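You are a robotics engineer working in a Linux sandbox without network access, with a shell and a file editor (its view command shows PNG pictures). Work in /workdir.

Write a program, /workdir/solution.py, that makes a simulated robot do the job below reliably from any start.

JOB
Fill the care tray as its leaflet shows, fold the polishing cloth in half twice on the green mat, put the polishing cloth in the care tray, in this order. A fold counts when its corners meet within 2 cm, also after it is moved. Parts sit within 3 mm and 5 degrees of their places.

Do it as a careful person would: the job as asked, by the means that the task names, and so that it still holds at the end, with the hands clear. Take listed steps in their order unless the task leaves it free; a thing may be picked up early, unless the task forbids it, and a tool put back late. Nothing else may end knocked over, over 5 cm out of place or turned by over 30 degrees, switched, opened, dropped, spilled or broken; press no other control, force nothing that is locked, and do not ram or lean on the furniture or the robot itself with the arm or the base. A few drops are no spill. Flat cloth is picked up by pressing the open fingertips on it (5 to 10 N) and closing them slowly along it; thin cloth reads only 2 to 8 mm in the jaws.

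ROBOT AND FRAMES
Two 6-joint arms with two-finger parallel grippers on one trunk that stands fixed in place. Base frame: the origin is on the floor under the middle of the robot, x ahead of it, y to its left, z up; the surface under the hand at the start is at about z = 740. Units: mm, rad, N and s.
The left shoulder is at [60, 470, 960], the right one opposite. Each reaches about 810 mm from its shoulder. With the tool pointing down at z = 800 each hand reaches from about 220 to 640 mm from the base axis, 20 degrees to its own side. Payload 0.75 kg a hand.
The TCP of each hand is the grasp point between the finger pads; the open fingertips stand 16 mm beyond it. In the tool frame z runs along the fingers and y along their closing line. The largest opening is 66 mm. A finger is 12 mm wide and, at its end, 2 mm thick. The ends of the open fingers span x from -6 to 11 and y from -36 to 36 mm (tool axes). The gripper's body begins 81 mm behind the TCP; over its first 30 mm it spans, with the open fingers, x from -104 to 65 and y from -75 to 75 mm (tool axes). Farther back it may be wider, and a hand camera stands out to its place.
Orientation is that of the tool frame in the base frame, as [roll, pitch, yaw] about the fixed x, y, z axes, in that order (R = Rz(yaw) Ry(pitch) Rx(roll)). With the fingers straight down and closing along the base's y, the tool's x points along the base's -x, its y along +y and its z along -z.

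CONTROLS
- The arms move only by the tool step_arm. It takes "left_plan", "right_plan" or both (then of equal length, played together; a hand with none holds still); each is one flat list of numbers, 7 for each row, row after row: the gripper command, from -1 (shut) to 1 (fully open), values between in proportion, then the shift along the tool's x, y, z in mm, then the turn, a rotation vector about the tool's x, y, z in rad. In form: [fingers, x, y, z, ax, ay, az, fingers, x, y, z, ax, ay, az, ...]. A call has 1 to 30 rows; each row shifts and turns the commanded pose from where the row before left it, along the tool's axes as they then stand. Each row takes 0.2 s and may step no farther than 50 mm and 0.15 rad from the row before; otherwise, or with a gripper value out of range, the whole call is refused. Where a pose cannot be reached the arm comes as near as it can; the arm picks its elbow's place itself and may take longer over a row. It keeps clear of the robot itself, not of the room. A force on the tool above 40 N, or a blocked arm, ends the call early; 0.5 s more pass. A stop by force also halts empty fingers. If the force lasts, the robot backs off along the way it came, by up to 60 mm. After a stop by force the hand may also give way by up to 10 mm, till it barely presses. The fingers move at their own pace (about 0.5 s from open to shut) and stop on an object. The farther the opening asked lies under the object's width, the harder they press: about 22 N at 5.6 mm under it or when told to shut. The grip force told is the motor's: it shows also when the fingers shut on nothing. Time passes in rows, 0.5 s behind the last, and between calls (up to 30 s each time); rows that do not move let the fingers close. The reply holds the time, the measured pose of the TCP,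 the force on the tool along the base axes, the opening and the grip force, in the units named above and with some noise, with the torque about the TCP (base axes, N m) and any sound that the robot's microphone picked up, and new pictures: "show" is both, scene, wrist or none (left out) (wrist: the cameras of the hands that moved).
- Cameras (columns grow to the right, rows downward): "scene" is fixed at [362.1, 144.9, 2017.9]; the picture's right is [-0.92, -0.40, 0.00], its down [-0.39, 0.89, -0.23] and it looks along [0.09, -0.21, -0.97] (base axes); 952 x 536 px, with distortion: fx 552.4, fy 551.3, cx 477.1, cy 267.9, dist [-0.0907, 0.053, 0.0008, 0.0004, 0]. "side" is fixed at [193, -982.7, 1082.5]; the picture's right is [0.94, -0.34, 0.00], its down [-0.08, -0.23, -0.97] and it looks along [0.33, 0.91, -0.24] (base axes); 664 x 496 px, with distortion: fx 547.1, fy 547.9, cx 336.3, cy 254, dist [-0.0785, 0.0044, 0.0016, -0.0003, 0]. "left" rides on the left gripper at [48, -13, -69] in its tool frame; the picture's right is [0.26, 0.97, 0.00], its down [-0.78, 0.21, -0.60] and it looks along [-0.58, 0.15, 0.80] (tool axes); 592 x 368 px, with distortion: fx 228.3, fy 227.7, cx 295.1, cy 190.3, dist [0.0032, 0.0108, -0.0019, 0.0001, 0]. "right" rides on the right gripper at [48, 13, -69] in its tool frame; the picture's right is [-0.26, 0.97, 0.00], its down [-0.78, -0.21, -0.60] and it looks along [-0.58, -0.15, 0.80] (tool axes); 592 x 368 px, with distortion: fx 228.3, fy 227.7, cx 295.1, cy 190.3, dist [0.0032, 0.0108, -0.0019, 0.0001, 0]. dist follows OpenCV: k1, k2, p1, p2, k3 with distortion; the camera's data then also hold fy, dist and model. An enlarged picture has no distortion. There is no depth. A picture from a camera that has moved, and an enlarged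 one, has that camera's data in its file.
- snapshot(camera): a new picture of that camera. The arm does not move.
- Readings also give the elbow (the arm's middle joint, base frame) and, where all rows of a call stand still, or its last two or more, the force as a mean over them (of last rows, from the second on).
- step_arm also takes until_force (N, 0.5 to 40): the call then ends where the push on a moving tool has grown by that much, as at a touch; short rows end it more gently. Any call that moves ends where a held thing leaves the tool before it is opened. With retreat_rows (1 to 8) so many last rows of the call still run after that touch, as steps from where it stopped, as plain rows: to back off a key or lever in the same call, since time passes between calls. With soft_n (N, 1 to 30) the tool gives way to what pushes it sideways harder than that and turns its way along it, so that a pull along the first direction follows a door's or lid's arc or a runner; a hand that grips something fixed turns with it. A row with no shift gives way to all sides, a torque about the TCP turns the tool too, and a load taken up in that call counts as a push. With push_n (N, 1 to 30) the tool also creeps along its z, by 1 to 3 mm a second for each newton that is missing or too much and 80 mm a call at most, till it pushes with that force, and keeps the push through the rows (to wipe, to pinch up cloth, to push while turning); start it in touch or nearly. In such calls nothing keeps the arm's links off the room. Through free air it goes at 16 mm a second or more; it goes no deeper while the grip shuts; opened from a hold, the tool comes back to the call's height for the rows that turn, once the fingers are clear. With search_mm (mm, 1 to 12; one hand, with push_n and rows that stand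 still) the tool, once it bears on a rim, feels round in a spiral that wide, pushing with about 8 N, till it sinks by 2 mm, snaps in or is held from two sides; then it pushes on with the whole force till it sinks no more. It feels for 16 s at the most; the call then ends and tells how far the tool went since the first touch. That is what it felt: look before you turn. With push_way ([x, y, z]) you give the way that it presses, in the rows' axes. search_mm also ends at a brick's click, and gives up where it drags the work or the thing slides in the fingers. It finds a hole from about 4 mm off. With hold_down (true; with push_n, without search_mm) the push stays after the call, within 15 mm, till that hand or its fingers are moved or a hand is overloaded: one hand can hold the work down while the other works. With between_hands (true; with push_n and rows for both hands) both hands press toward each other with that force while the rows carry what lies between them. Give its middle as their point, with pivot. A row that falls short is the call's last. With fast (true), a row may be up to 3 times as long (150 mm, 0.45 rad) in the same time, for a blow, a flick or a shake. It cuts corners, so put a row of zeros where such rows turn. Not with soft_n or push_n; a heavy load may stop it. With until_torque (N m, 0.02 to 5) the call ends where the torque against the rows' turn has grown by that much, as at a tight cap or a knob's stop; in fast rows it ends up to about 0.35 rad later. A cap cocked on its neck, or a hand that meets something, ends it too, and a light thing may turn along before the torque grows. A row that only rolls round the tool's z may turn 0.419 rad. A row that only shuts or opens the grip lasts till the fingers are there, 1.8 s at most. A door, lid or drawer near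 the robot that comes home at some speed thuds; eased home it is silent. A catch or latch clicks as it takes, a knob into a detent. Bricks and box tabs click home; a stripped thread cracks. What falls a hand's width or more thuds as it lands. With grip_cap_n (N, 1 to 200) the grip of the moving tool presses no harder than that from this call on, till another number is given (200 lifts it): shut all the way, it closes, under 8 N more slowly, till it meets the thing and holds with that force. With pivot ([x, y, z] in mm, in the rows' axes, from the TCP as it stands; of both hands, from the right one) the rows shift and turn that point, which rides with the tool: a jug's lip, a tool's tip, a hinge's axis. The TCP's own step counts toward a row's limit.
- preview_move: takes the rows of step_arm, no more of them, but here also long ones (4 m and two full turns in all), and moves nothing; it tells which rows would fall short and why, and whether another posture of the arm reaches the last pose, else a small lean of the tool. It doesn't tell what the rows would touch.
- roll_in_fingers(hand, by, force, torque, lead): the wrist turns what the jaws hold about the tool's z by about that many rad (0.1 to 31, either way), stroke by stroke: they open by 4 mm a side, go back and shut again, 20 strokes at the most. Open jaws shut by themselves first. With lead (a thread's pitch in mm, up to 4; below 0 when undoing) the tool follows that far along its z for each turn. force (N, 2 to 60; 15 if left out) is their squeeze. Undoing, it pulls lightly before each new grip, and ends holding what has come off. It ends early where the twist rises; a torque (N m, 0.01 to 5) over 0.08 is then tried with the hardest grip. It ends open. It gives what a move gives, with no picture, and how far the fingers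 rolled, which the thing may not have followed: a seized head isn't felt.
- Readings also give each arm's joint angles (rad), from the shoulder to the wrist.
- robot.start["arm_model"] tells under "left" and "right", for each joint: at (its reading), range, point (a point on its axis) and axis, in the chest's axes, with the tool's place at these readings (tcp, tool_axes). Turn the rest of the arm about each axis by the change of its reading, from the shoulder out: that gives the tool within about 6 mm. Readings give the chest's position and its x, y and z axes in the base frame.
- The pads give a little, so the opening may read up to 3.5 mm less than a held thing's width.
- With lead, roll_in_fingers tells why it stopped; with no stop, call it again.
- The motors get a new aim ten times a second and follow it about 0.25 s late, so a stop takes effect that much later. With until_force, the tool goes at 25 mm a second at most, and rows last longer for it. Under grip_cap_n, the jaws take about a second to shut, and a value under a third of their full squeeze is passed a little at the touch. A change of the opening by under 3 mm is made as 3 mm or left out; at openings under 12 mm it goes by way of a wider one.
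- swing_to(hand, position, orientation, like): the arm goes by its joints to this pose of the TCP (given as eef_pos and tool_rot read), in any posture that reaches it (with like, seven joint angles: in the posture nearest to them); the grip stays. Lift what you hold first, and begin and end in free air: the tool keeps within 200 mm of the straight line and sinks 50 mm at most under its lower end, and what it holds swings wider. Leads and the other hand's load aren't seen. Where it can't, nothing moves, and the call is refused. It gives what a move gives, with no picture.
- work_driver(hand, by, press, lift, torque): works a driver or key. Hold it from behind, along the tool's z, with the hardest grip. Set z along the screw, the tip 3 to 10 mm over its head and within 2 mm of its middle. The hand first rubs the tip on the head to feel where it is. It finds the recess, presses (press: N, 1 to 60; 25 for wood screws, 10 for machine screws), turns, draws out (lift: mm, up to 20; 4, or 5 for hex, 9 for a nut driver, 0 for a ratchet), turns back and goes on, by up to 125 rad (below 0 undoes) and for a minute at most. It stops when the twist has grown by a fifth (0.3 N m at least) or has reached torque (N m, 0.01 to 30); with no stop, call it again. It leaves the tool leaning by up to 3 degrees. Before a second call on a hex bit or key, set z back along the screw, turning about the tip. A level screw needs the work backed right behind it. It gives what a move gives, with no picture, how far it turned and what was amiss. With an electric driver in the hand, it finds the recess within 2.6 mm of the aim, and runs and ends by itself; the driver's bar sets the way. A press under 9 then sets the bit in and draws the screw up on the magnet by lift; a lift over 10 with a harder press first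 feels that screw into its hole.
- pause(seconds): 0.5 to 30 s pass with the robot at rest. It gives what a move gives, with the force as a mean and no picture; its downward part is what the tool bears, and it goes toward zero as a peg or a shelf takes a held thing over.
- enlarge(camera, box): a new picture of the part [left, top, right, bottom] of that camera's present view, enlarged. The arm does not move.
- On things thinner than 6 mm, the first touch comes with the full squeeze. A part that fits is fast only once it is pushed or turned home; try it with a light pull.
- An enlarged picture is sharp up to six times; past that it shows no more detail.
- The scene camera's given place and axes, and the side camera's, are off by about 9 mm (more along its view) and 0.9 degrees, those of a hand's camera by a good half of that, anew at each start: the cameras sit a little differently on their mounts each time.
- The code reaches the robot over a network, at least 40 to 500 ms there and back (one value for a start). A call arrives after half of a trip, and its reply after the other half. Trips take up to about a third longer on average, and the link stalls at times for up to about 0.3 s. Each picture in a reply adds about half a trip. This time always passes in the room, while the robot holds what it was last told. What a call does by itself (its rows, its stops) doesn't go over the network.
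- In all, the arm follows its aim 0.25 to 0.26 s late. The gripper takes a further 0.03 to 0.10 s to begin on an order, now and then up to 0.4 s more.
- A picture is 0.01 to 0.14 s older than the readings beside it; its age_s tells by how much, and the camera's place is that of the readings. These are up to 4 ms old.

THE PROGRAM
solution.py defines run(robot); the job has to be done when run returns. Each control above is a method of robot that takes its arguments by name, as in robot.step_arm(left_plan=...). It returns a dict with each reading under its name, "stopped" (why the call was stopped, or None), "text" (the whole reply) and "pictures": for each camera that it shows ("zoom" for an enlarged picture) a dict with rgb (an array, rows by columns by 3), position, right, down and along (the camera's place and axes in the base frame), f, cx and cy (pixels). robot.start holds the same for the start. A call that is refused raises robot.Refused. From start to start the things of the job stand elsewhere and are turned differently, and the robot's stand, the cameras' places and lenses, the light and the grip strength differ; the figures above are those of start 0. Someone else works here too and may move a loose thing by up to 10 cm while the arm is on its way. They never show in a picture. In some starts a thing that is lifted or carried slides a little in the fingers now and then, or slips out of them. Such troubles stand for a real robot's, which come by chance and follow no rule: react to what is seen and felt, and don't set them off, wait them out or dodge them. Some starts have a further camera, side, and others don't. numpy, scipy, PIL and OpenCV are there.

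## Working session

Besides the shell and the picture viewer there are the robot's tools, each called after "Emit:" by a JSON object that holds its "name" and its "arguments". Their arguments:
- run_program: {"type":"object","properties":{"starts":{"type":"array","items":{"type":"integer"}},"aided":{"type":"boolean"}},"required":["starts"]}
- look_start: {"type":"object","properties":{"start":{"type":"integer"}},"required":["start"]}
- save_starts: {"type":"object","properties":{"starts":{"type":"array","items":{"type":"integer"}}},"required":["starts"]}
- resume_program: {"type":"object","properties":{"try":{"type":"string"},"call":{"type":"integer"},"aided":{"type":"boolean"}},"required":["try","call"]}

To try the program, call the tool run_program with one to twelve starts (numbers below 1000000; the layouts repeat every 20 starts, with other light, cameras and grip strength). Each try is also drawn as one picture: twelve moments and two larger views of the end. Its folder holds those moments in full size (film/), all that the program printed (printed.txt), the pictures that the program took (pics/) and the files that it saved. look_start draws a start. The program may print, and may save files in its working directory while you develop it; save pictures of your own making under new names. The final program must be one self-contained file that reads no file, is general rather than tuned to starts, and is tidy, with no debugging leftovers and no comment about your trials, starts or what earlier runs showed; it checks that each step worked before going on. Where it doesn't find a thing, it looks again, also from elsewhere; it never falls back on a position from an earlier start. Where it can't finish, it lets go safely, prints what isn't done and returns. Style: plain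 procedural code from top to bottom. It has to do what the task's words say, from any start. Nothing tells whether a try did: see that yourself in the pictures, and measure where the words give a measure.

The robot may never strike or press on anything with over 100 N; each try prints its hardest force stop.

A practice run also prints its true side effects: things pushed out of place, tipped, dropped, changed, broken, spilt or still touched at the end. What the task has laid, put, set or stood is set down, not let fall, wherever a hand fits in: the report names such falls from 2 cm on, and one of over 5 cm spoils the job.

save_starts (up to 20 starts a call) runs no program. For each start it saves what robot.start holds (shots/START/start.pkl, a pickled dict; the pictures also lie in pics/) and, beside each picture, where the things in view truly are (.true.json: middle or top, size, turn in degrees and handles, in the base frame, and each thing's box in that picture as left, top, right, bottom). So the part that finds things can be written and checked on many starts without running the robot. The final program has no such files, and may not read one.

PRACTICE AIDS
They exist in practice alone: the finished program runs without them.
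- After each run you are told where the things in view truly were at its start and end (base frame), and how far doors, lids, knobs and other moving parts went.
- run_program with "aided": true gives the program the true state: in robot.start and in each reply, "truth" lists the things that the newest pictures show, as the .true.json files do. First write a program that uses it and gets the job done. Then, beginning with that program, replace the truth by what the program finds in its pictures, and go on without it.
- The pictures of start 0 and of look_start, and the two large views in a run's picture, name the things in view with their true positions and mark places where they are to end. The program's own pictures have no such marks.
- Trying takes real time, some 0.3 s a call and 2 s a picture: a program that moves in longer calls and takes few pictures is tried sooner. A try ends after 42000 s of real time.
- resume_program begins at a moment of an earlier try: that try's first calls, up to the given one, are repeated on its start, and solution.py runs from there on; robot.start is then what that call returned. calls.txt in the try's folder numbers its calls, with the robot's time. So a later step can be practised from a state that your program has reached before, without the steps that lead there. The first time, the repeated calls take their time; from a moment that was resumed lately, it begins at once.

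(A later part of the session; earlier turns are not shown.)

```bash
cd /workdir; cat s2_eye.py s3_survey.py
```

```text
# ---------------------------------------------------------------- cameras

def make_view(picture, name):
    """A picture with its lens, in log colours. Its pose has the axes right, down and along."""
    axes = squared_up(np.array([picture["right"], picture["down"], picture["along"]]).T)
    rgb = np.ascontiguousarray(picture["rgb"][:, :, :3])
    log = np.log(cv2.GaussianBlur(rgb.astype(np.float32), (0, 0), 0.7) + 12)
    red, green, blue = np.moveaxis(log, -1, 0)
    return SimpleNamespace(
        name=name, told=frame(picture["position"], axes), pose=None, joints=None,
        focal=np.array([picture["f"], picture.get("fy", picture["f"])]), centre=np.array([picture["cx"], picture["cy"]]),
        dist=np.array(picture.get("dist", np.zeros(5)), float), rgb=rgb, hidden=np.zeros(rgb.shape[:2], bool),
        log=log, likeness={}, tint=np.stack([0.6 * green, red - green, blue - green], -1))


def project(view, points):
    local = (np.asarray(points, float) - view.pose[:3, 3]) @ view.pose[:3, :3]
    x, y = np.moveaxis(local[..., :2] / np.maximum(local[..., 2:], 1e-3), -1, 0)
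    k1, k2, p1, p2, k3 = view.dist
    r = np.minimum(x * x + y * y, 4)
    stretch = 1 + r * (k1 + r * (k2 + r * k3))
    bent = [x * stretch + 2 * p1 * x * y + p2 * (r + 2 * x * x), y * stretch + 2 * p2 * x * y + p1 * (r + 2 * y * y)]
    return np.stack(bent, -1) * view.focal + view.centre


def sample(image, pixels):
    """The image's values at these pixels; NaN outside it."""
    flat = np.clip(pixels, -9, 9999).astype(np.float32).reshape(-1, 2)
    padded = np.resize(flat, (len(flat) // 1000 + 1, 1000, 2))
    values = cv2.remap(image.astype(np.float32, copy=False), padded, None, cv2.INTER_LINEAR,
                       borderMode=cv2.BORDER_CONSTANT, borderValue=(np.nan,) * 4)
    return values.reshape((-1,) + image.shape[2:])[:len(flat)].reshape(pixels.shape[:-1] + image.shape[2:])


def hide(view, points, margin=2):
    """Mark the pixels that a convex body with these corners covers."""
    local = (points - view.pose[:3, 3]) @ view.pose[:3, :3]
    near, far = points[local[:, 2] < 5], points[local[:, 2] >= 5]
    if len(far) < 3:
        return
    share = (local[local[:, 2] >= 5, 2] - 5)[:, None] / (local[local[:, 2] >= 5, 2][:, None] - local[local[:, 2] < 5, 2])
    cut = (far[:, None] + share[..., None] * (near - far[:, None])).reshape(-1, 3)
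    outline = cv2.convexHull(np.clip(project(view, np.vstack([far, cut])), -2e4, 2e4).round().astype(np.int32))
    mask = cv2.fillConvexPoly(np.zeros(view.hidden.shape, np.uint8), outline, 1)
    view.hidden |= cv2.dilate(mask, np.ones((2 * margin + 1,) * 2, np.uint8)) > 0


def finger_blocks(gap):
    """The corners of the convex pieces of both fingers, in the tip frame."""
    levels = [(0, -5, 5, 0, 2), (-43, -22, 15, 4.5, 23), (-52, -26, 21, 5, 27), (-64, -30, 24, 6, 27), (-97, -25, 15, 8, 27)]
    rings = [np.array([(x, gap / 2 + y, z) for x in level[:2] for y in level[2:]]) for z, *level in levels]
    return [np.vstack(pair) * [1, side, 1] for side in (1, -1) for pair in zip(rings, rings[1:])]


def place_view(w, view):
    if view.name == "scene":
        view.pose = nudged(view.told, w.state[SCENE])
    else:
        view.pose = true_pose(w, view.name, view.joints) @ w.arms[view.name].lens


def loosen(w, hand, kept):
    """Keep only this share of the arm's passing error, which the model of its joints leaves out."""
    slack = np.arange(UNKNOWNS)[ARM[hand]][18:]
    w.state[slack] *= kept
    w.spread[slack] *= kept
    w.spread[:, slack] *= kept
    w.spread[slack, slack] += (1 - kept ** 2) * SLACK_SPREAD ** 2


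def look(w, name, around=None):
    """A new picture from that camera; enlarged on the points `around`, if given."""
    if around is None:
        view = make_view(call(w, "snapshot", camera=name)["pictures"][name], name)
    else:
        whole = w.lenses[name]
        whole.joints = None
        place_view(w, whole)
        pixels, size = project(whole, around), np.array(whole.rgb.shape[1::-1])
        half = size / 2 * np.clip((np.ptp(pixels, axis=0) / size).max(), 1 / 6, 0.9)
        middle = np.clip((pixels.min(0) + pixels.max(0)) / 2, half, size - half)
        box = [float(value) for value in np.r_[middle - half, middle + half]]
        view = make_view(call(w, "enlarge", camera=name, box=box)["pictures"]["zoom"], name)
    if name == "scene":
        place_view(w, view)
        return view
    arm, view.joints = w.arms[name], read_joints(w, name)
    pose = chain(arm, view.joints)[0]
    if arm.last_look is not None:
        travel = difference(pose, arm.last_look)
        loosen(w, name, np.exp(-np.linalg.norm(travel[:3]) / 150 - np.linalg.norm(travel[3:]) - 0.01))
    arm.last_look = pose
    place_view(w, view)
    for block in finger_blocks(w.reading[name + "_finger_gap"]):
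        hide(view, carry(view.pose @ np.linalg.inv(arm.lens), block), int(2 + view.focal[0] / 200))
    return view


# ---------------------------------------------------------------- edges
# An outline is an array of rows: a point on an edge, the way along the edge, the way inward.

def straight(start, end, inward, count):
    start, end = np.array(start, float), np.array(end, float)
    points = start + (end - start) * ((np.arange(count) + 1) / (count + 1))[:, None]
    return np.stack(np.broadcast_arrays(points, unit(end - start), np.array(inward, float)), 1)


def oblong(middle, half, count):
    corners = np.array(middle, float) + np.array([(1, 1, 0), (-1, 1, 0), (-1, -1, 0), (1, -1, 0)]) * [*half, 0]
    return np.vstack([straight(a, b, np.cross(UP, unit(b - a)), count) for a, b in zip(corners, np.roll(corners, -1, 0))])


def ring(middle, radius, count):
    outward = np.array([heading(angle) for angle in np.arange(count) * 2 * np.pi / count])
    return np.stack([middle + radius * outward, np.cross(UP, outward), -outward], 1)


def carry_outline(pose, outline):
    return outline @ pose[:3, :3].T + np.array([1, 0, 0])[:, None] * pose[:3, 3]


def find_edges(view, shade, outline, reach, least):
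    """Search across an outline for the largest rise of `shade` toward its inside.

    A shade of several channels is searched for the largest change. Returns the pixels found,
    the normals there, and which rows were found and which could be seen at all."""
    points = outline[:, 0]
    pixels = project(view, points)
    along = unit(project(view, points + 0.1 * outline[:, 1]) - pixels)
    normals = along[:, ::-1] * [-1, 1]
    normals *= np.sign(((project(view, points + 0.1 * outline[:, 2]) - pixels) * normals).sum(1))[:, None]
    width = 4 + int(min(reach, 16) / 4)
    offsets = np.arange(-int(2 * reach) - width, int(2 * reach) + width + 1) / 2
    line = pixels[:, None] + offsets[:, None] * normals[:, None]
    masked = np.where(view.hidden.reshape(view.hidden.shape + (1,) * (shade.ndim - 2)), np.float32(np.nan), shade)
    profile = sum(sample(masked, line + k * along[:, None]) for k in (-1, 0, 1)) / 3
    taps = np.arange(-width, width + 1)
    kernel = taps * np.exp(-2.0 * (taps / width) ** 2)
    rise = np.lib.stride_tricks.sliding_window_view(profile, len(kernel), axis=1) @ (kernel / kernel[taps > 0].sum())
    rise = np.nan_to_num(np.linalg.norm(rise, axis=2) if rise.ndim == 3 else rise, nan=-9)
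    rows, best = np.arange(len(points)), np.clip(rise.argmax(1), 1, rise.shape[1] - 2)
    before, peak, after = (rise[rows, best + k] for k in (-1, 0, 1))
    visible = (rise[:, rise.shape[1] // 2] > -9) & ((points - view.pose[:3, 3]) @ view.pose[:3, 2] > 20)
    found = (peak > least) & (peak >= np.maximum(before, after)) & (np.minimum(before, after) > -9)
    across = offsets[best + width] + 0.25 * (before - after) / np.minimum(before - 2 * peak + after, -1e-9) * found
    return pixels + across[:, None] * normals, normals, found, visible


def edge_slopes(view, points, normals):
    """How many pixels an edge moves across itself for each mm that its point moves."""
    pixels = project(view, points)
    return np.stack([((project(view, points + 0.1 * axis) - pixels) * normals).sum(1) for axis in np.eye(3)], 1) * 10


def twist_slopes(slopes, points, origin):
    return np.hstack([slopes, np.cross(points - origin, slopes)])


def robust_step(slopes, misses, scale, stiffness, offset):
    """One Gauss-Newton step that gives little weight to large misses, and the new stiffness."""
    weights = 1 / (1 + (misses / scale) ** 2) ** 2 / max(scale, 0.8) ** 2
    stiffer = stiffness + slopes.T @ (slopes * weights[:, None])
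    return np.linalg.solve(stiffer, slopes.T @ (weights * misses) - stiffness @ offset), stiffer


def reaches(first):
    """Search widths in pixels, shrinking from the first one."""
    return [first * 0.6 ** k for k in range(12) if first * 0.6 ** k > 3] + [3, 2]


# ---------------------------------------------------------------- calibration on mat and tray

def bench_z(w):
    return w.state[2]


def mat_pose(w):
    return frame(w.state[:3], turn(UP * w.state[3]))


def tray_pose(w):
    return frame([*w.state[4:6], bench_z(w)], turn(UP * w.state[6]))


def hole_pose(w, name):
    """The pose of that part when it sits in its hole."""
    return tray_pose(w) @ frame((*PARTS[name]["hole"], INSERT_TOP - HOLE_DEPTH))


def hole_outline(name):
    part = PARTS[name]
    middle = np.array([*part["hole"], INSERT_TOP])
    if "box" in part:
        return oblong(middle, np.add(part["box"], CLEARANCE), 6)
    return ring(middle, part["width"] / 2 + CLEARANCE, 12 + round(part["width"] / 2))


def rim_outline(eye):
    """Where the tray's red walls end, for a camera at `eye` in the tray's frame."""
    foot, top = (oblong(UP * height, TRAY_HALF, 30) for height in (0, TRAY_TOP))
    inner = oblong(UP * TRAY_TOP, np.subtract(TRAY_HALF, TRAY_WALL), 30) * [[1], [1], [-1]]
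    facing = ((eye - top[:, 0]) * top[:, 2]).sum(1) < 0
    return np.vstack([foot[facing], inner[facing], top[~facing]])


def landmark_edges(w, view, kind, reach):
    """The found edges of the mat, the tray's rim or its empty holes: points, pixels, normals, number in sight."""
    red, green, blue = np.moveaxis(view.log, -1, 0)
    if kind == "mat":
        outline = carry_outline(mat_pose(w), oblong(UP * MAT_TOP, MAT_HALF, 60))
        outline = outline[unit(view.pose[:3, 3] - outline[:, 0])[:, 2] > 0.42]
        shade = np.where(red - blue > 0.25, np.float32(np.nan), green - 0.3 * red - 0.7 * blue)
    elif kind == "rim":
        outline = carry_outline(tray_pose(w), rim_outline(carry(np.linalg.inv(tray_pose(w)), view.pose[:3, 3])))
        shade = red - green
    else:
        outline = carry_outline(tray_pose(w), np.vstack([hole_outline(name) for name in PARTS if name not in w.seated]))
        shade = -(red + green) / 2
    pixels, normals, found, visible = find_edges(view, shade, outline, reach, 0.05)
    return outline[found, 0], pixels[found], normals[found], visible.sum()


def calibrate(w, view, kinds, reach, blur=1.0):
    """Refine the unknowns on a picture that is sharp to `blur` pixels. Keeps them as they were if its edges do not fit."""
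    before, stiffness = w.state.copy(), np.linalg.inv(w.spread)
    for width in blur * np.array(reaches(reach / blur)):
        edges = [landmark_edges(w, view, kind, width) for kind in kinds]
        local = [carry(np.linalg.inv(mat_pose(w) if kind == "mat" else tray_pose(w)), found[0])
                 for kind, found in zip(kinds, edges)]
        for scale in (width, width / 2, width / 3):
            rows, misses = [], []
            for kind, own, (_, pixels, normals, _) in zip(kinds, local, edges):
                pose = mat_pose(w) if kind == "mat" else tray_pose(w)
                points = carry(pose, own)
                slopes, row = edge_slopes(view, points, normals), np.zeros((len(points), UNKNOWNS))
                row[:, [0, 1, 2, 3] if kind == "mat" else [4, 5, 2, 6]] = \
                    twist_slopes(slopes, points, pose[:3, 3])[:, [0, 1, 2, 5]]
                if view.name == "scene":
                    row[:, SCENE] = -twist_slopes(slopes, points, view.pose[:3, 3])
                else:
                    tip = (view.pose @ np.linalg.inv(w.arms[view.name].lens))[:3, 3]
                    row[:, ARM[view.name]] = -twist_slopes(slopes, points, tip) @ error_twists(w, view.name, view.joints)
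                rows.append(row)
                misses.append(((pixels - project(view, points)) * normals).sum(1))
            misses = np.concatenate(misses)
            step, stiffer = robust_step(np.vstack(rows), misses, scale, stiffness, w.state - before)
            w.state = w.state + step
            place_view(w, view)
    good, visible = (np.abs(misses) < 0.9 * blur).sum(), sum(found[3] for found in edges)
    if good < 12 or good < 0.5 * visible:
        w.state = before
        place_view(w, view)
        return False
    w.spread = np.linalg.inv(stiffer)
    w.parts.update({name: hole_pose(w, name) for name in w.seated})
    return True


def find_lens(w, hand):
    """Find where the hand's camera sits from the open fingertips, seen against a bright ground."""
    arm, outline = w.arms[hand], []
    for side in (1, -1):
        y = w.reading[hand + "_finger_gap"] / 2
        outline += [straight((5, y * side, 0), (-5, y * side, 0), (0, 0.3 * side, -1), 14),
                    straight((5, (y + 1.8) * side, 0), (7.6, (y + 7.6) * side, -13), (-1, 0, 0), 14),
                    straight((-5, y * side, 0), (-9.8, (y + 1.4) * side, -13), (0, side, 0), 14)]
    outline, told = np.vstack(outline), arm.lens
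    view = look(w, hand, carry(true_pose(w, hand), [(x, y, 0) for x in (-28, 28) for y in (-58, 58)]))
    view.hidden[:] = False
    view.pose = told
    shade = np.exp(view.log[..., 0]) / -255
    shifts = np.mgrid[-21:22:1.5, -21:22:1.5, -21:22:1.5].reshape(3, -1).T
    inward = unit(np.cross(outline[:, 0] - told[:3, 3], outline[:, 1]))
    inward *= 1.2 * np.sign((inward * outline[:, 2]).sum(1))[:, None]
    contrast = np.nan_to_num(sample(shade, project(view, outline[:, 0] + inward - shifts[:, None]))
                             - sample(shade, project(view, outline[:, 0] - inward - shifts[:, None])))
    view.pose = shifted(told, shifts[np.minimum(contrast, 0.3).sum(1).argmax()])
    stiffness = np.diag(1 / np.r_[[7.0] * 3, np.radians([0.35] * 3)] ** 2)
    for width in reaches(9):
        pixels, normals, found, _ = find_edges(view, shade, outline, width, 0.08)
        points, pixels, normals = outline[found, 0], pixels[found], normals[found]
        for scale in (width, width / 2):
            misses = ((pixels - project(view, points)) * normals).sum(1)
            slopes = -twist_slopes(edge_slopes(view, points, normals), points, view.pose[:3, 3])
            view.pose = nudged(view.pose, robust_step(slopes, misses, scale, stiffness, difference(view.pose, told))[0])
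    if (np.abs(misses) < 1).sum() < 0.7 * len(outline):
        return False
    arm.lens = view.pose
    return True


# ---------------------------------------------------------------- finding the bench

def begin(robot):
    """Everything that the program knows: the arms, the cameras, and the unknowns with their spread."""
    start = robot.start
    w = SimpleNamespace(robot=robot, reading=start, arms={hand: make_arm(start, hand) for hand in HANDS},
                        lenses={name: make_view(start["pictures"][name], name) for name in ("scene",) + HANDS},
                        state=np.zeros(UNKNOWNS), seated=[], parts={}, casts={}, misses=[],
                        scooped_again=False, lower_edge=np.zeros(3), leftward=np.zeros(3), overhang=0.0)
    arm_spread = np.r_[np.radians([1.2, 1.0, 1.0, 2.0, 2.0, 2.0, 0.4, 0.4, 0.4]), [1.5] * 6, np.radians([0.5] * 3), SLACK_SPREAD]
    w.spread = np.diag(np.r_[40, 40, 2, 0.1, 40, 40, 0.1, [8] * 3, np.radians([0.8] * 3), arm_spread, arm_spread] ** 2)
    w.state[2] = BENCH_Z
    for hand in HANDS:
        w.arms[hand].lens = np.linalg.inv(read_pose(w, hand)) @ w.lenses[hand].told
    return w


def ground_grid(middle, half, step, height):
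    """Points of a level grid: rows run along x, columns along y."""
    xs, ys = (np.arange(-half[k], half[k] + step / 2, step) + middle[k] for k in (0, 1))
    return np.stack(np.broadcast_arrays(xs[:, None], ys[None], float(height)), -1)


def colours_at(view, points):
    """Log colours at these points; NaN where they are hidden or out of the picture."""
    return sample(np.where(view.hidden[..., None], np.float32(np.nan), view.log), project(view, points))


def against_mat(w, view, points):
    """The log red, green and blue at these points, balanced so that the mat would be grey."""
    return np.moveaxis(colours_at(view, points) - w.casts[view.name][[1, 0, 2]] * [1, 0, 1], -1, 0)


def is_cloth(w, view, points):
    red, green, blue = against_mat(w, view, points)
    return (green - blue > 0.38) & (np.abs(red - green - 0.31) < 0.2)


def largest_patch(mask):
    labels, count = ndimage.label(mask)
    return labels == 1 + np.bincount(labels.ravel())[1:].argmax() if count else mask


def find_mat(w, view):
    grid = ground_grid((500, 0), (400, 700), 4, bench_z(w))
    colours = colours_at(view, grid)
    red, green, blue = np.moveaxis(ndimage.uniform_filter(np.nan_to_num(colours), (3, 3, 1)), -1, 0)
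    patch = 2 * green - red - blue > 0.17
    patch = largest_patch(ndimage.binary_opening(ndimage.binary_closing(patch, iterations=2), iterations=5))
    if patch.sum() * 16 < 2.8 * np.prod(MAT_HALF):
        return False
    middle, _, angle = cv2.minAreaRect(grid[patch][:, :2].astype(np.float32))
    w.state[[0, 1, 3]] = *middle, wrap(np.radians(angle), np.pi / 2)
    found = calibrate(w, view, ["mat"], 8)
    learn_cast(w, view)
    return found


def find_tray(w, view):
    """Match the tray's red rim, tan insert and white bay."""
    step, best = 4, (0, None, None)
    grid = ground_grid((480, -250), (450, 650), step, bench_z(w) + INSERT_TOP)
    red, green, blue = np.nan_to_num(against_mat(w, view, grid))
    seen = np.stack([red - green > 0.4, (red - blue > 0.32) & (red - green < 0.43) & (green - blue < 0.4),
                     (np.abs(red - blue - 0.1) < 0.16) & (green > np.median(green[green > 0]) + 0.5)], -1).astype(np.float32)
    local = ground_grid((0, 0), (200, 200), step, 0)
    for yaw in np.radians(np.arange(-180, 180, 5)):
        x, y, _ = np.moveaxis(local @ turn(UP * yaw), -1, 0)
        inset = np.minimum(TRAY_HALF[0] - np.abs(x), TRAY_HALF[1] - np.abs(y))
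        zones = np.stack([(inset > -3) & (inset < 9), (inset > 9) & (x < -50), (inset > 14) & (x > -40)], -1)
        match = cv2.matchTemplate(seen, (zones / zones.sum((0, 1))).astype(np.float32), cv2.TM_CCORR)
        if match.max() > best[0]:
            best = match.max(), np.add(np.unravel_index(match.argmax(), match.shape), len(local) // 2), yaw
    if best[0] < 1.7:
        return False
    before = w.state.copy(), w.spread.copy()
    w.state[4:7] = *grid[tuple(best[1])][:2], best[2]
    w.spread[TRAY], w.spread[:, TRAY] = 0, 0
    if follow_tray(w, 8.0):
        return True
    w.state, w.spread = before
    return False


def follow_tray(w, doubt=3.0):
    """Fit the tray's rim in an enlarged picture, allowing for a shift of about that many mm."""
    w.spread[TRAY, TRAY] += np.diag([doubt, doubt, doubt / 130]) ** 2
    view = look(w, "scene", carry(tray_pose(w), oblong(UP * TRAY_TOP, np.add(TRAY_HALF, 25), 2)[:, 0]))
    return calibrate(w, view, ["rim"], (doubt + 3) * pixels_per_mm(view, tray_pose(w)[:3, 3]), 2.8)


def track_tray(w):
    """Make sure of the tray where it was, or else find it anew."""
    before = w.state[4:6].copy()
    followed = follow_tray(w)
    return followed and np.linalg.norm(w.state[4:6] - before) < 2.5 or find_tray(w, look(w, "scene")) or followed


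def go_high(w, hand, goal, height=170.0, stride=40.0):
    """Go to a pose by way of free air above the things on the bench."""
    here, level = true_pose(w, hand), bench_z(w) + height
    path = [shifted(pose, UP * (level - pose[2, 3])) for pose in (here, goal) if pose[2, 3] < level - 5]
    return glide(w, {hand: path + [goal]}, stride)


def calibrate_arm(w, hand):
    """Look at the fingertips over the cloth, then at the mat and tray from several postures."""
    side = SIDE[hand]

    def over_mat(x, y, height, yaw, lean, side_lean=0):
        axes = hand_axes(*np.radians([-side * yaw, lean, side * side_lean]))
        return frame(carry(mat_pose(w), (x, side * y, height)), axes)

    for x, y, lean in [(-80, 40, 12), (-60, 60, 22), (-110, 20, 25), (-90, 80, 30), (-100, 0, 35)]:
        if within_reach(w, hand, over_mat(x, y, 90, 35, lean)):
            go_high(w, hand, over_mat(x, y, 90, 35, lean))
            if find_lens(w, hand):
                break
    else:
        raise Stuck(f"the {hand} fingertips could not be made out")
    postures = [(-170, 90, 150, 0, 0), (-140, 40, 110, 50, 15), (-170, 110, 210, -20, 10, 10), (-110, 200, 150, 80, 0),
                (-190, 260, 170, 25, -5, -10), (-60, 300, 160, 120, -5), (-40, 200, 170, 35, 22), (-200, 330, 150, 55, 8),
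                (-150, 230, 150, -15, 0), (-10, 330, 190, 75, 5, -15)]
    fitted = 0
    for posture in postures:
        if within_reach(w, hand, over_mat(*posture)):
            go_high(w, hand, over_mat(*posture), 140)
            kinds = ["mat", "holes"] if hand == "right" and fitted >= 2 else ["mat"]
            view = look(w, hand)
            fitted += calibrate(w, view, kinds, [36, 14, 8, 5][min(fitted, 3)])
            if fitted == 2:
                learn_cast(w, view)
    if fitted < 4:
        raise Stuck(f"the {hand} camera could not make out the mat")


def survey(w):
    glide(w, {hand: [park_pose(w, hand)] for hand in HANDS}, 45, {hand: OPEN for hand in HANDS})
    for finder, thing in ((find_mat, "green mat"), (find_tray, "care tray")):
        for attempt in range(4):
            if finder(w, look(w, "scene")):
                break
            aside = np.array([-40.0, 40.0, 20.0]) * (attempt + 1)
            glide(w, {hand: [shifted(park_pose(w, hand), aside * [1, SIDE[hand], 1])] for hand in HANDS})
        else:
            raise Stuck(f"the {thing} was not found")
    for hand in HANDS:
        calibrate_arm(w, hand)
        go_high(w, hand, park_pose(w, hand))
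```

```bash
cd /workdir; cat s4_parts_eye.py
```

```text
# ---------------------------------------------------------------- seeing the parts
# A part's pose has its origin in the middle of its foot and z along its height.

def shape_of(name):
    return STAND if name == "stand" else PARTS[name]


def distance_to(name, pose, points):
    """Roughly how far these points lie outside that thing; below zero inside it."""
    shape, local = shape_of(name), (points - pose[:3, 3]) @ pose[:3, :3]
    height = local[..., 2]
    if "box" in shape:
        aside = (np.abs(local[..., :2]) - shape["box"]).max(-1)
    else:
        levels = np.array([piece[1:] for piece in shape["stack"]], float)
        aside = np.hypot(local[..., 0], local[..., 1]) - np.interp(height, levels[:, :2].ravel(), levels[:, 2:].ravel())
    return np.maximum(aside, np.maximum(-height, height - shape["height"]))


def pieces_of(name):
    """The thing as convex pieces: the colour and the corners of each."""
    shape = shape_of(name)
    if "box" in shape:
        (x, y), z = shape["box"], shape["height"]
        return [(shape["colour"], np.array([(i * x, j * y, k * z) for i in (-1, 1) for j in (-1, 1) for k in (0, 1)], float))]
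    return [(colour, np.vstack([ring(UP * low, lower, 16)[:, 0], ring(UP * high, upper, 16)[:, 0]]))
            for colour, low, high, lower, upper in shape["stack"]]


def corners_of(name, pose):
    return carry(pose, np.vstack([corners for _, corners in pieces_of(name)]))


def own_outline(name, eye):
    """The edges and the limbs of a thing in its own frame, for a camera at `eye` in that frame."""
    shape, lines = shape_of(name), []
    if "box" in shape:
        corners = pieces_of(name)[0][1]
        for a, b in [(a, b) for a in range(8) for b in range(a) if a ^ b in (1, 2, 4)]:
            middle = (corners[a] + corners[b]) / 2
            lines.append(straight(corners[a], corners[b], unit(corners.mean(0) - middle),
                                  int(np.linalg.norm(corners[a] - corners[b]) / 3) + 2))
        return np.vstack(lines)
    below, was_facing = None, eye[2] < 0
    for colour, low, high, lower, upper in shape["stack"] + [(None, shape["height"], None, 0, 0)]:
        rim = ring(UP * low, max(lower, below[1]) if below else lower, 16 + int(shape["width"]))
        if colour:
            limb = (lower + (upper - lower) / (high - low) * (eye[2] - low)) / np.hypot(eye[0], eye[1])
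            facing = -rim[:, 2] @ heading(bearing(eye)) > limb
            for sign in (-1, 1) if abs(limb) < 0.98 else ():
                outward = heading(bearing(eye) + sign * np.arccos(limb))
                lines.append(straight(UP * low + lower * outward, UP * high + upper * outward, -outward, int((high - low) / 3)))
        else:
            facing = np.full(len(rim), eye[2] > low)
        lines.append(rim[(facing != was_facing) | facing & bool(colour and below and below[0] != colour)])
        below, was_facing = (colour, upper), facing
    return np.vstack(lines)


def visible_outline(w, view, name, pose):
    """Those rows of the thing's own outline that neither it, the tray nor another known thing covers."""
    eye = view.pose[:3, 3]
    outline = own_outline(name, carry(np.linalg.inv(pose), eye))
    points = carry(pose, outline[:, 0])
    rays = points[:, None] + unit(eye - points)[:, None] * np.r_[1:12, 12:130:3][:, None]
    in_tray = carry(np.linalg.inv(tray_pose(w)), points)
    sunk = (np.abs(in_tray[:, :2]) < TRAY_HALF).all(1) & (in_tray[:, 0] < INSERT_END) & (in_tray[:, 2] < INSERT_TOP - 1.5)
    free = (distance_to(name, pose, rays).min(1) > -0.25) & ~sunk
    for other, place in w.parts.items():
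        if other != name:
            free &= distance_to(other, place, rays).min(1) > 1
    return outline[free]


def pixels_per_mm(view, points):
    return view.focal[0] / np.maximum(20, (points - view.pose[:3, 3]) @ view.pose[:3, 2])


def fit_part(w, view, name, guess, spread, reach):
    """Fit a part's edges in a picture. `spread` holds, as columns, the twists by which it may be off.

    Bright or rounded things look a little larger or smaller than they are, so their swell is fitted too.
    Returns the pose and the share of its visible edges that were found where that pose has them."""
    pose, amounts = guess, np.zeros(spread.shape[1] + 1)

    def placed(outline):
        return carry_outline(pose, outline - 0.25 * amounts[-1] * outline[:, 2:] * [[1], [0], [0]])

    for width in reaches(reach * pixels_per_mm(view, guess[:3, 3])):
        outline = visible_outline(w, view, name, pose)
        if len(outline) < 10:
            return pose, 0.0
        pixels, normals, found, visible = find_edges(view, view.tint, placed(outline), width, 0.07)
        outline, pixels, normals = (rows[found & visible] for rows in (outline, pixels, normals))
        for scale in (width, width / 2, width / 3):
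            points, _, inward = np.moveaxis(placed(outline), 1, 0)
            slopes, misses = edge_slopes(view, points, normals), ((pixels - project(view, points)) * normals).sum(1)
            slopes = np.c_[twist_slopes(slopes, points, pose[:3, 3]) @ spread, -0.25 * (slopes * inward).sum(1)]
            amounts = amounts + robust_step(slopes, misses, max(scale, 1), np.eye(len(amounts)), amounts)[0]
            pose = nudged(guess, spread @ amounts[:-1])
    return pose, (np.abs(misses) < 0.6 + 0.4 * pixels_per_mm(view, points)).sum() / max(25, visible.sum())


def on_the_level(shift, swing=0.4):
    """The spread of a thing that may have shifted and turned on a level top."""
    return np.diag([shift, shift, 0.3, 0.002, 0.002, swing])


def learn_cast(w, view):
    """Take the mat's margin as that camera's measure of colour."""
    margin = carry(mat_pose(w), oblong(UP * MAT_TOP, np.subtract(MAT_HALF, 8), 60)[:, 0])
    tints = sample(np.where(view.hidden[..., None], np.float32(np.nan), view.tint), project(view, margin))
    w.casts[view.name] = np.nanmedian(tints, axis=0)


def likeness(w, view, colour):
    """How much each pixel looks like that colour, from 0 to 1."""
    if colour not in view.likeness:
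        middle, width = COLOURS[colour]
        away = (((view.tint - w.casts[view.name] - middle) / width) ** 2).sum(-1)
        view.likeness[colour] = (np.exp(-away ** 2 / 40) * ~view.hidden).astype(np.float32)
    return view.likeness[colour]


def paint(view, name, pose):
    """Weights for each of the thing's colours, high on it and negative just around it, and their top left pixel."""
    pieces, level = pieces_of(name), carry(np.linalg.inv(pose), view.pose[:3, 3])[2]
    pieces.sort(key=lambda piece: -abs(piece[1][:, 2].mean() - level))
    hulls = [project(view, carry(pose, corners)) for _, corners in pieces]
    margin = int(4 * pixels_per_mm(view, pose[:3, 3])) + 1
    corner = np.vstack(hulls).min(0).astype(int) - margin
    labels = np.zeros((np.vstack(hulls).max(0).astype(int) + margin + 1 - corner)[::-1], np.uint8)
    colours = sorted({colour for colour, _ in pieces})
    for (colour, _), hull in zip(pieces, hulls):
        cv2.fillConvexPoly(labels, cv2.convexHull((hull - corner).round().astype(np.int32)), 1 + colours.index(colour))
    outside, weights, total = ndimage.distance_transform_edt(labels == 0) > margin / 4, {}, 1e-9
    for index, colour in enumerate(colours, 1):
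        inside = labels == index
        if colour in COLOURS and inside.any():
            around, size = outside & (ndimage.distance_transform_edt(~inside) < margin), np.sqrt(inside.sum())
            weights[colour] = inside / size - around * size / max(around.sum(), 2.5 * size * margin)
            total += size
    return {colour: (weight / total).astype(np.float32) for colour, weight in weights.items()}, corner


def point_under(view, pixel, height):
    """The point at that height which an enlarged picture shows at this pixel."""
    ray = view.pose[:3, :3] @ np.r_[(pixel - view.centre) / view.focal, 1]
    return view.pose[:3, 3] + ray * (height - view.pose[2, 3]) / ray[2]


def match_colours(w, view, name, pose, reach):
    """Slide the thing's colours over the picture, up to `reach` mm from this pose: the best score and pose."""
    weights, corner = paint(view, name, pose)
    reach, scores = int(reach * pixels_per_mm(view, pose[:3, 3])), 0
    for colour, weight in weights.items():
        window = cv2.warpAffine(likeness(w, view, colour), np.c_[np.eye(2), reach - corner],
                                tuple(int(size + 2 * reach) for size in weight.shape[::-1]))
        scores = scores + cv2.matchTemplate(window, weight, cv2.TM_CCORR)
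    shift = np.array(np.unravel_index(scores.argmax(), scores.shape)[::-1]) - reach
    middle = carry(pose, UP * 0.6 * shape_of(name)["height"])
    return scores.max(), shifted(pose, point_under(view, project(view, middle) + shift, middle[2]) - middle)


def ground_under(w, point):
    """The point of the bench, mat or tray that lies under this one."""
    on_mat, in_tray = (carry(np.linalg.inv(pose), point)[:2] for pose in (mat_pose(w), tray_pose(w)))
    height = CLOTH_TOP if (np.abs(on_mat) < MAT_HALF).all() else 0
    if (np.abs(in_tray) < TRAY_HALF).all():
        height = INSERT_TOP if in_tray[0] < INSERT_END else TRAY_FLOOR
    return np.array([point[0], point[1], bench_z(w) + height])


def standing(name, spot):
    return [frame(spot, turn(UP * yaw)) for yaw in ANY_TURN[:12 if "box" in shape_of(name) else 1]]


def lying(name, spot):
    shape = PARTS[name]
    rests = zip((0, np.pi / 2), shape["box"]) if "box" in shape else [(0, shape["width"] / 2)]
    return [frame(spot + UP * rise, turn(UP * yaw) @ turn([0, -np.pi / 2, 0]) @ turn(UP * roll)) @ frame(UP * -shape["height"] / 2)
            for roll, rise in rests for yaw in ANY_TURN]


def middle_of(name, pose):
    return carry(pose, UP * shape_of(name)["height"] / 2)


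def in_view(view, name, pose):
    return (np.abs(project(view, middle_of(name, pose)) / view.rgb.shape[1::-1] - 0.5) < 0.8).all()


def is_possible(w, name, pose):
    """Whether the thing could be there: neither in the tray's wall nor in another thing."""
    middle = middle_of(name, pose)
    local = carry(np.linalg.inv(tray_pose(w)), middle)
    in_wall = -TRAY_WALL - 4 < (np.abs(local[:2]) - TRAY_HALF).max() < 4 and local[2] < TRAY_TOP + 4
    return not in_wall and all(distance_to(other, place, middle) > 2 for other, place in w.parts.items() if other != name)


def grounded(w, name, pose):
    """This pose, raised or lowered onto what lies under it."""
    return shifted(pose, UP * (ground_under(w, middle_of(name, pose))[2] - corners_of(name, pose)[:, 2].min()))


def likelihood(w, name, pose):
    """How much a sighting there counts: less far from the work, and less each time that a hand has missed the thing there."""
    x, y, _ = carry(np.linalg.inv(mat_pose(w)), middle_of(name, pose))
    return is_possible(w, name, pose) * 0.62 ** (times_missed(w, name, pose) + (x > 260 or not -430 < y < 520))


def times_missed(w, name, pose):
    return sum(missed == name and np.linalg.norm(place - middle_of(name, pose)) < 15 for missed, place in w.misses)


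def search(w, view, name, guesses, reach):
    """A score of at most 1 and the likeliest pose of the thing within `reach` mm of one of these guesses.

    A pen's colour may not stand out from its stand, so there its edges suffice."""
    in_stand = [w.parts["stand"] @ frame((0, y, 4)) for y in (-40, 40)] if "pen" in name and "stand" in w.parts else []
    rough = sorted(((*match_colours(w, view, name, pose, reach), pose) for pose in guesses if in_view(view, name, pose)),
                   key=lambda found: -found[0])
    starts = [(0.4, pose, pose) for pose in in_stand if in_view(view, name, pose)] + [(0.0, pose, guess) for _, pose, guess in rough]
    best, tried = (0.0, None), []
    for least, pose, guess in starts:
        middle = middle_of(name, pose)
        if len(tried) < 10 and is_possible(w, name, pose) and sum(np.linalg.norm(middle - other) < 30 for other in tried) < 3:
            tried.append(middle)
            if not least:
                slid = np.linalg.norm((pose - guess)[:3, 3]) > 12
                pose = match_colours(w, view, name, grounded(w, name, pose) if slid else pose, 10)[1]
            fit, edges = fit_part(w, view, name, pose, on_the_level(3), 3)
            if edges < 0.6:
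                fit, edges = max((fit, edges), fit_part(w, view, name, pose, on_the_level(4), 6), key=lambda found: found[1])
            score = np.sqrt(max(least, match_colours(w, view, name, fit, 0)[0]) * edges) * likelihood(w, name, fit)
            best = max(best, (score, fit), key=lambda found: found[0])
    return best
```

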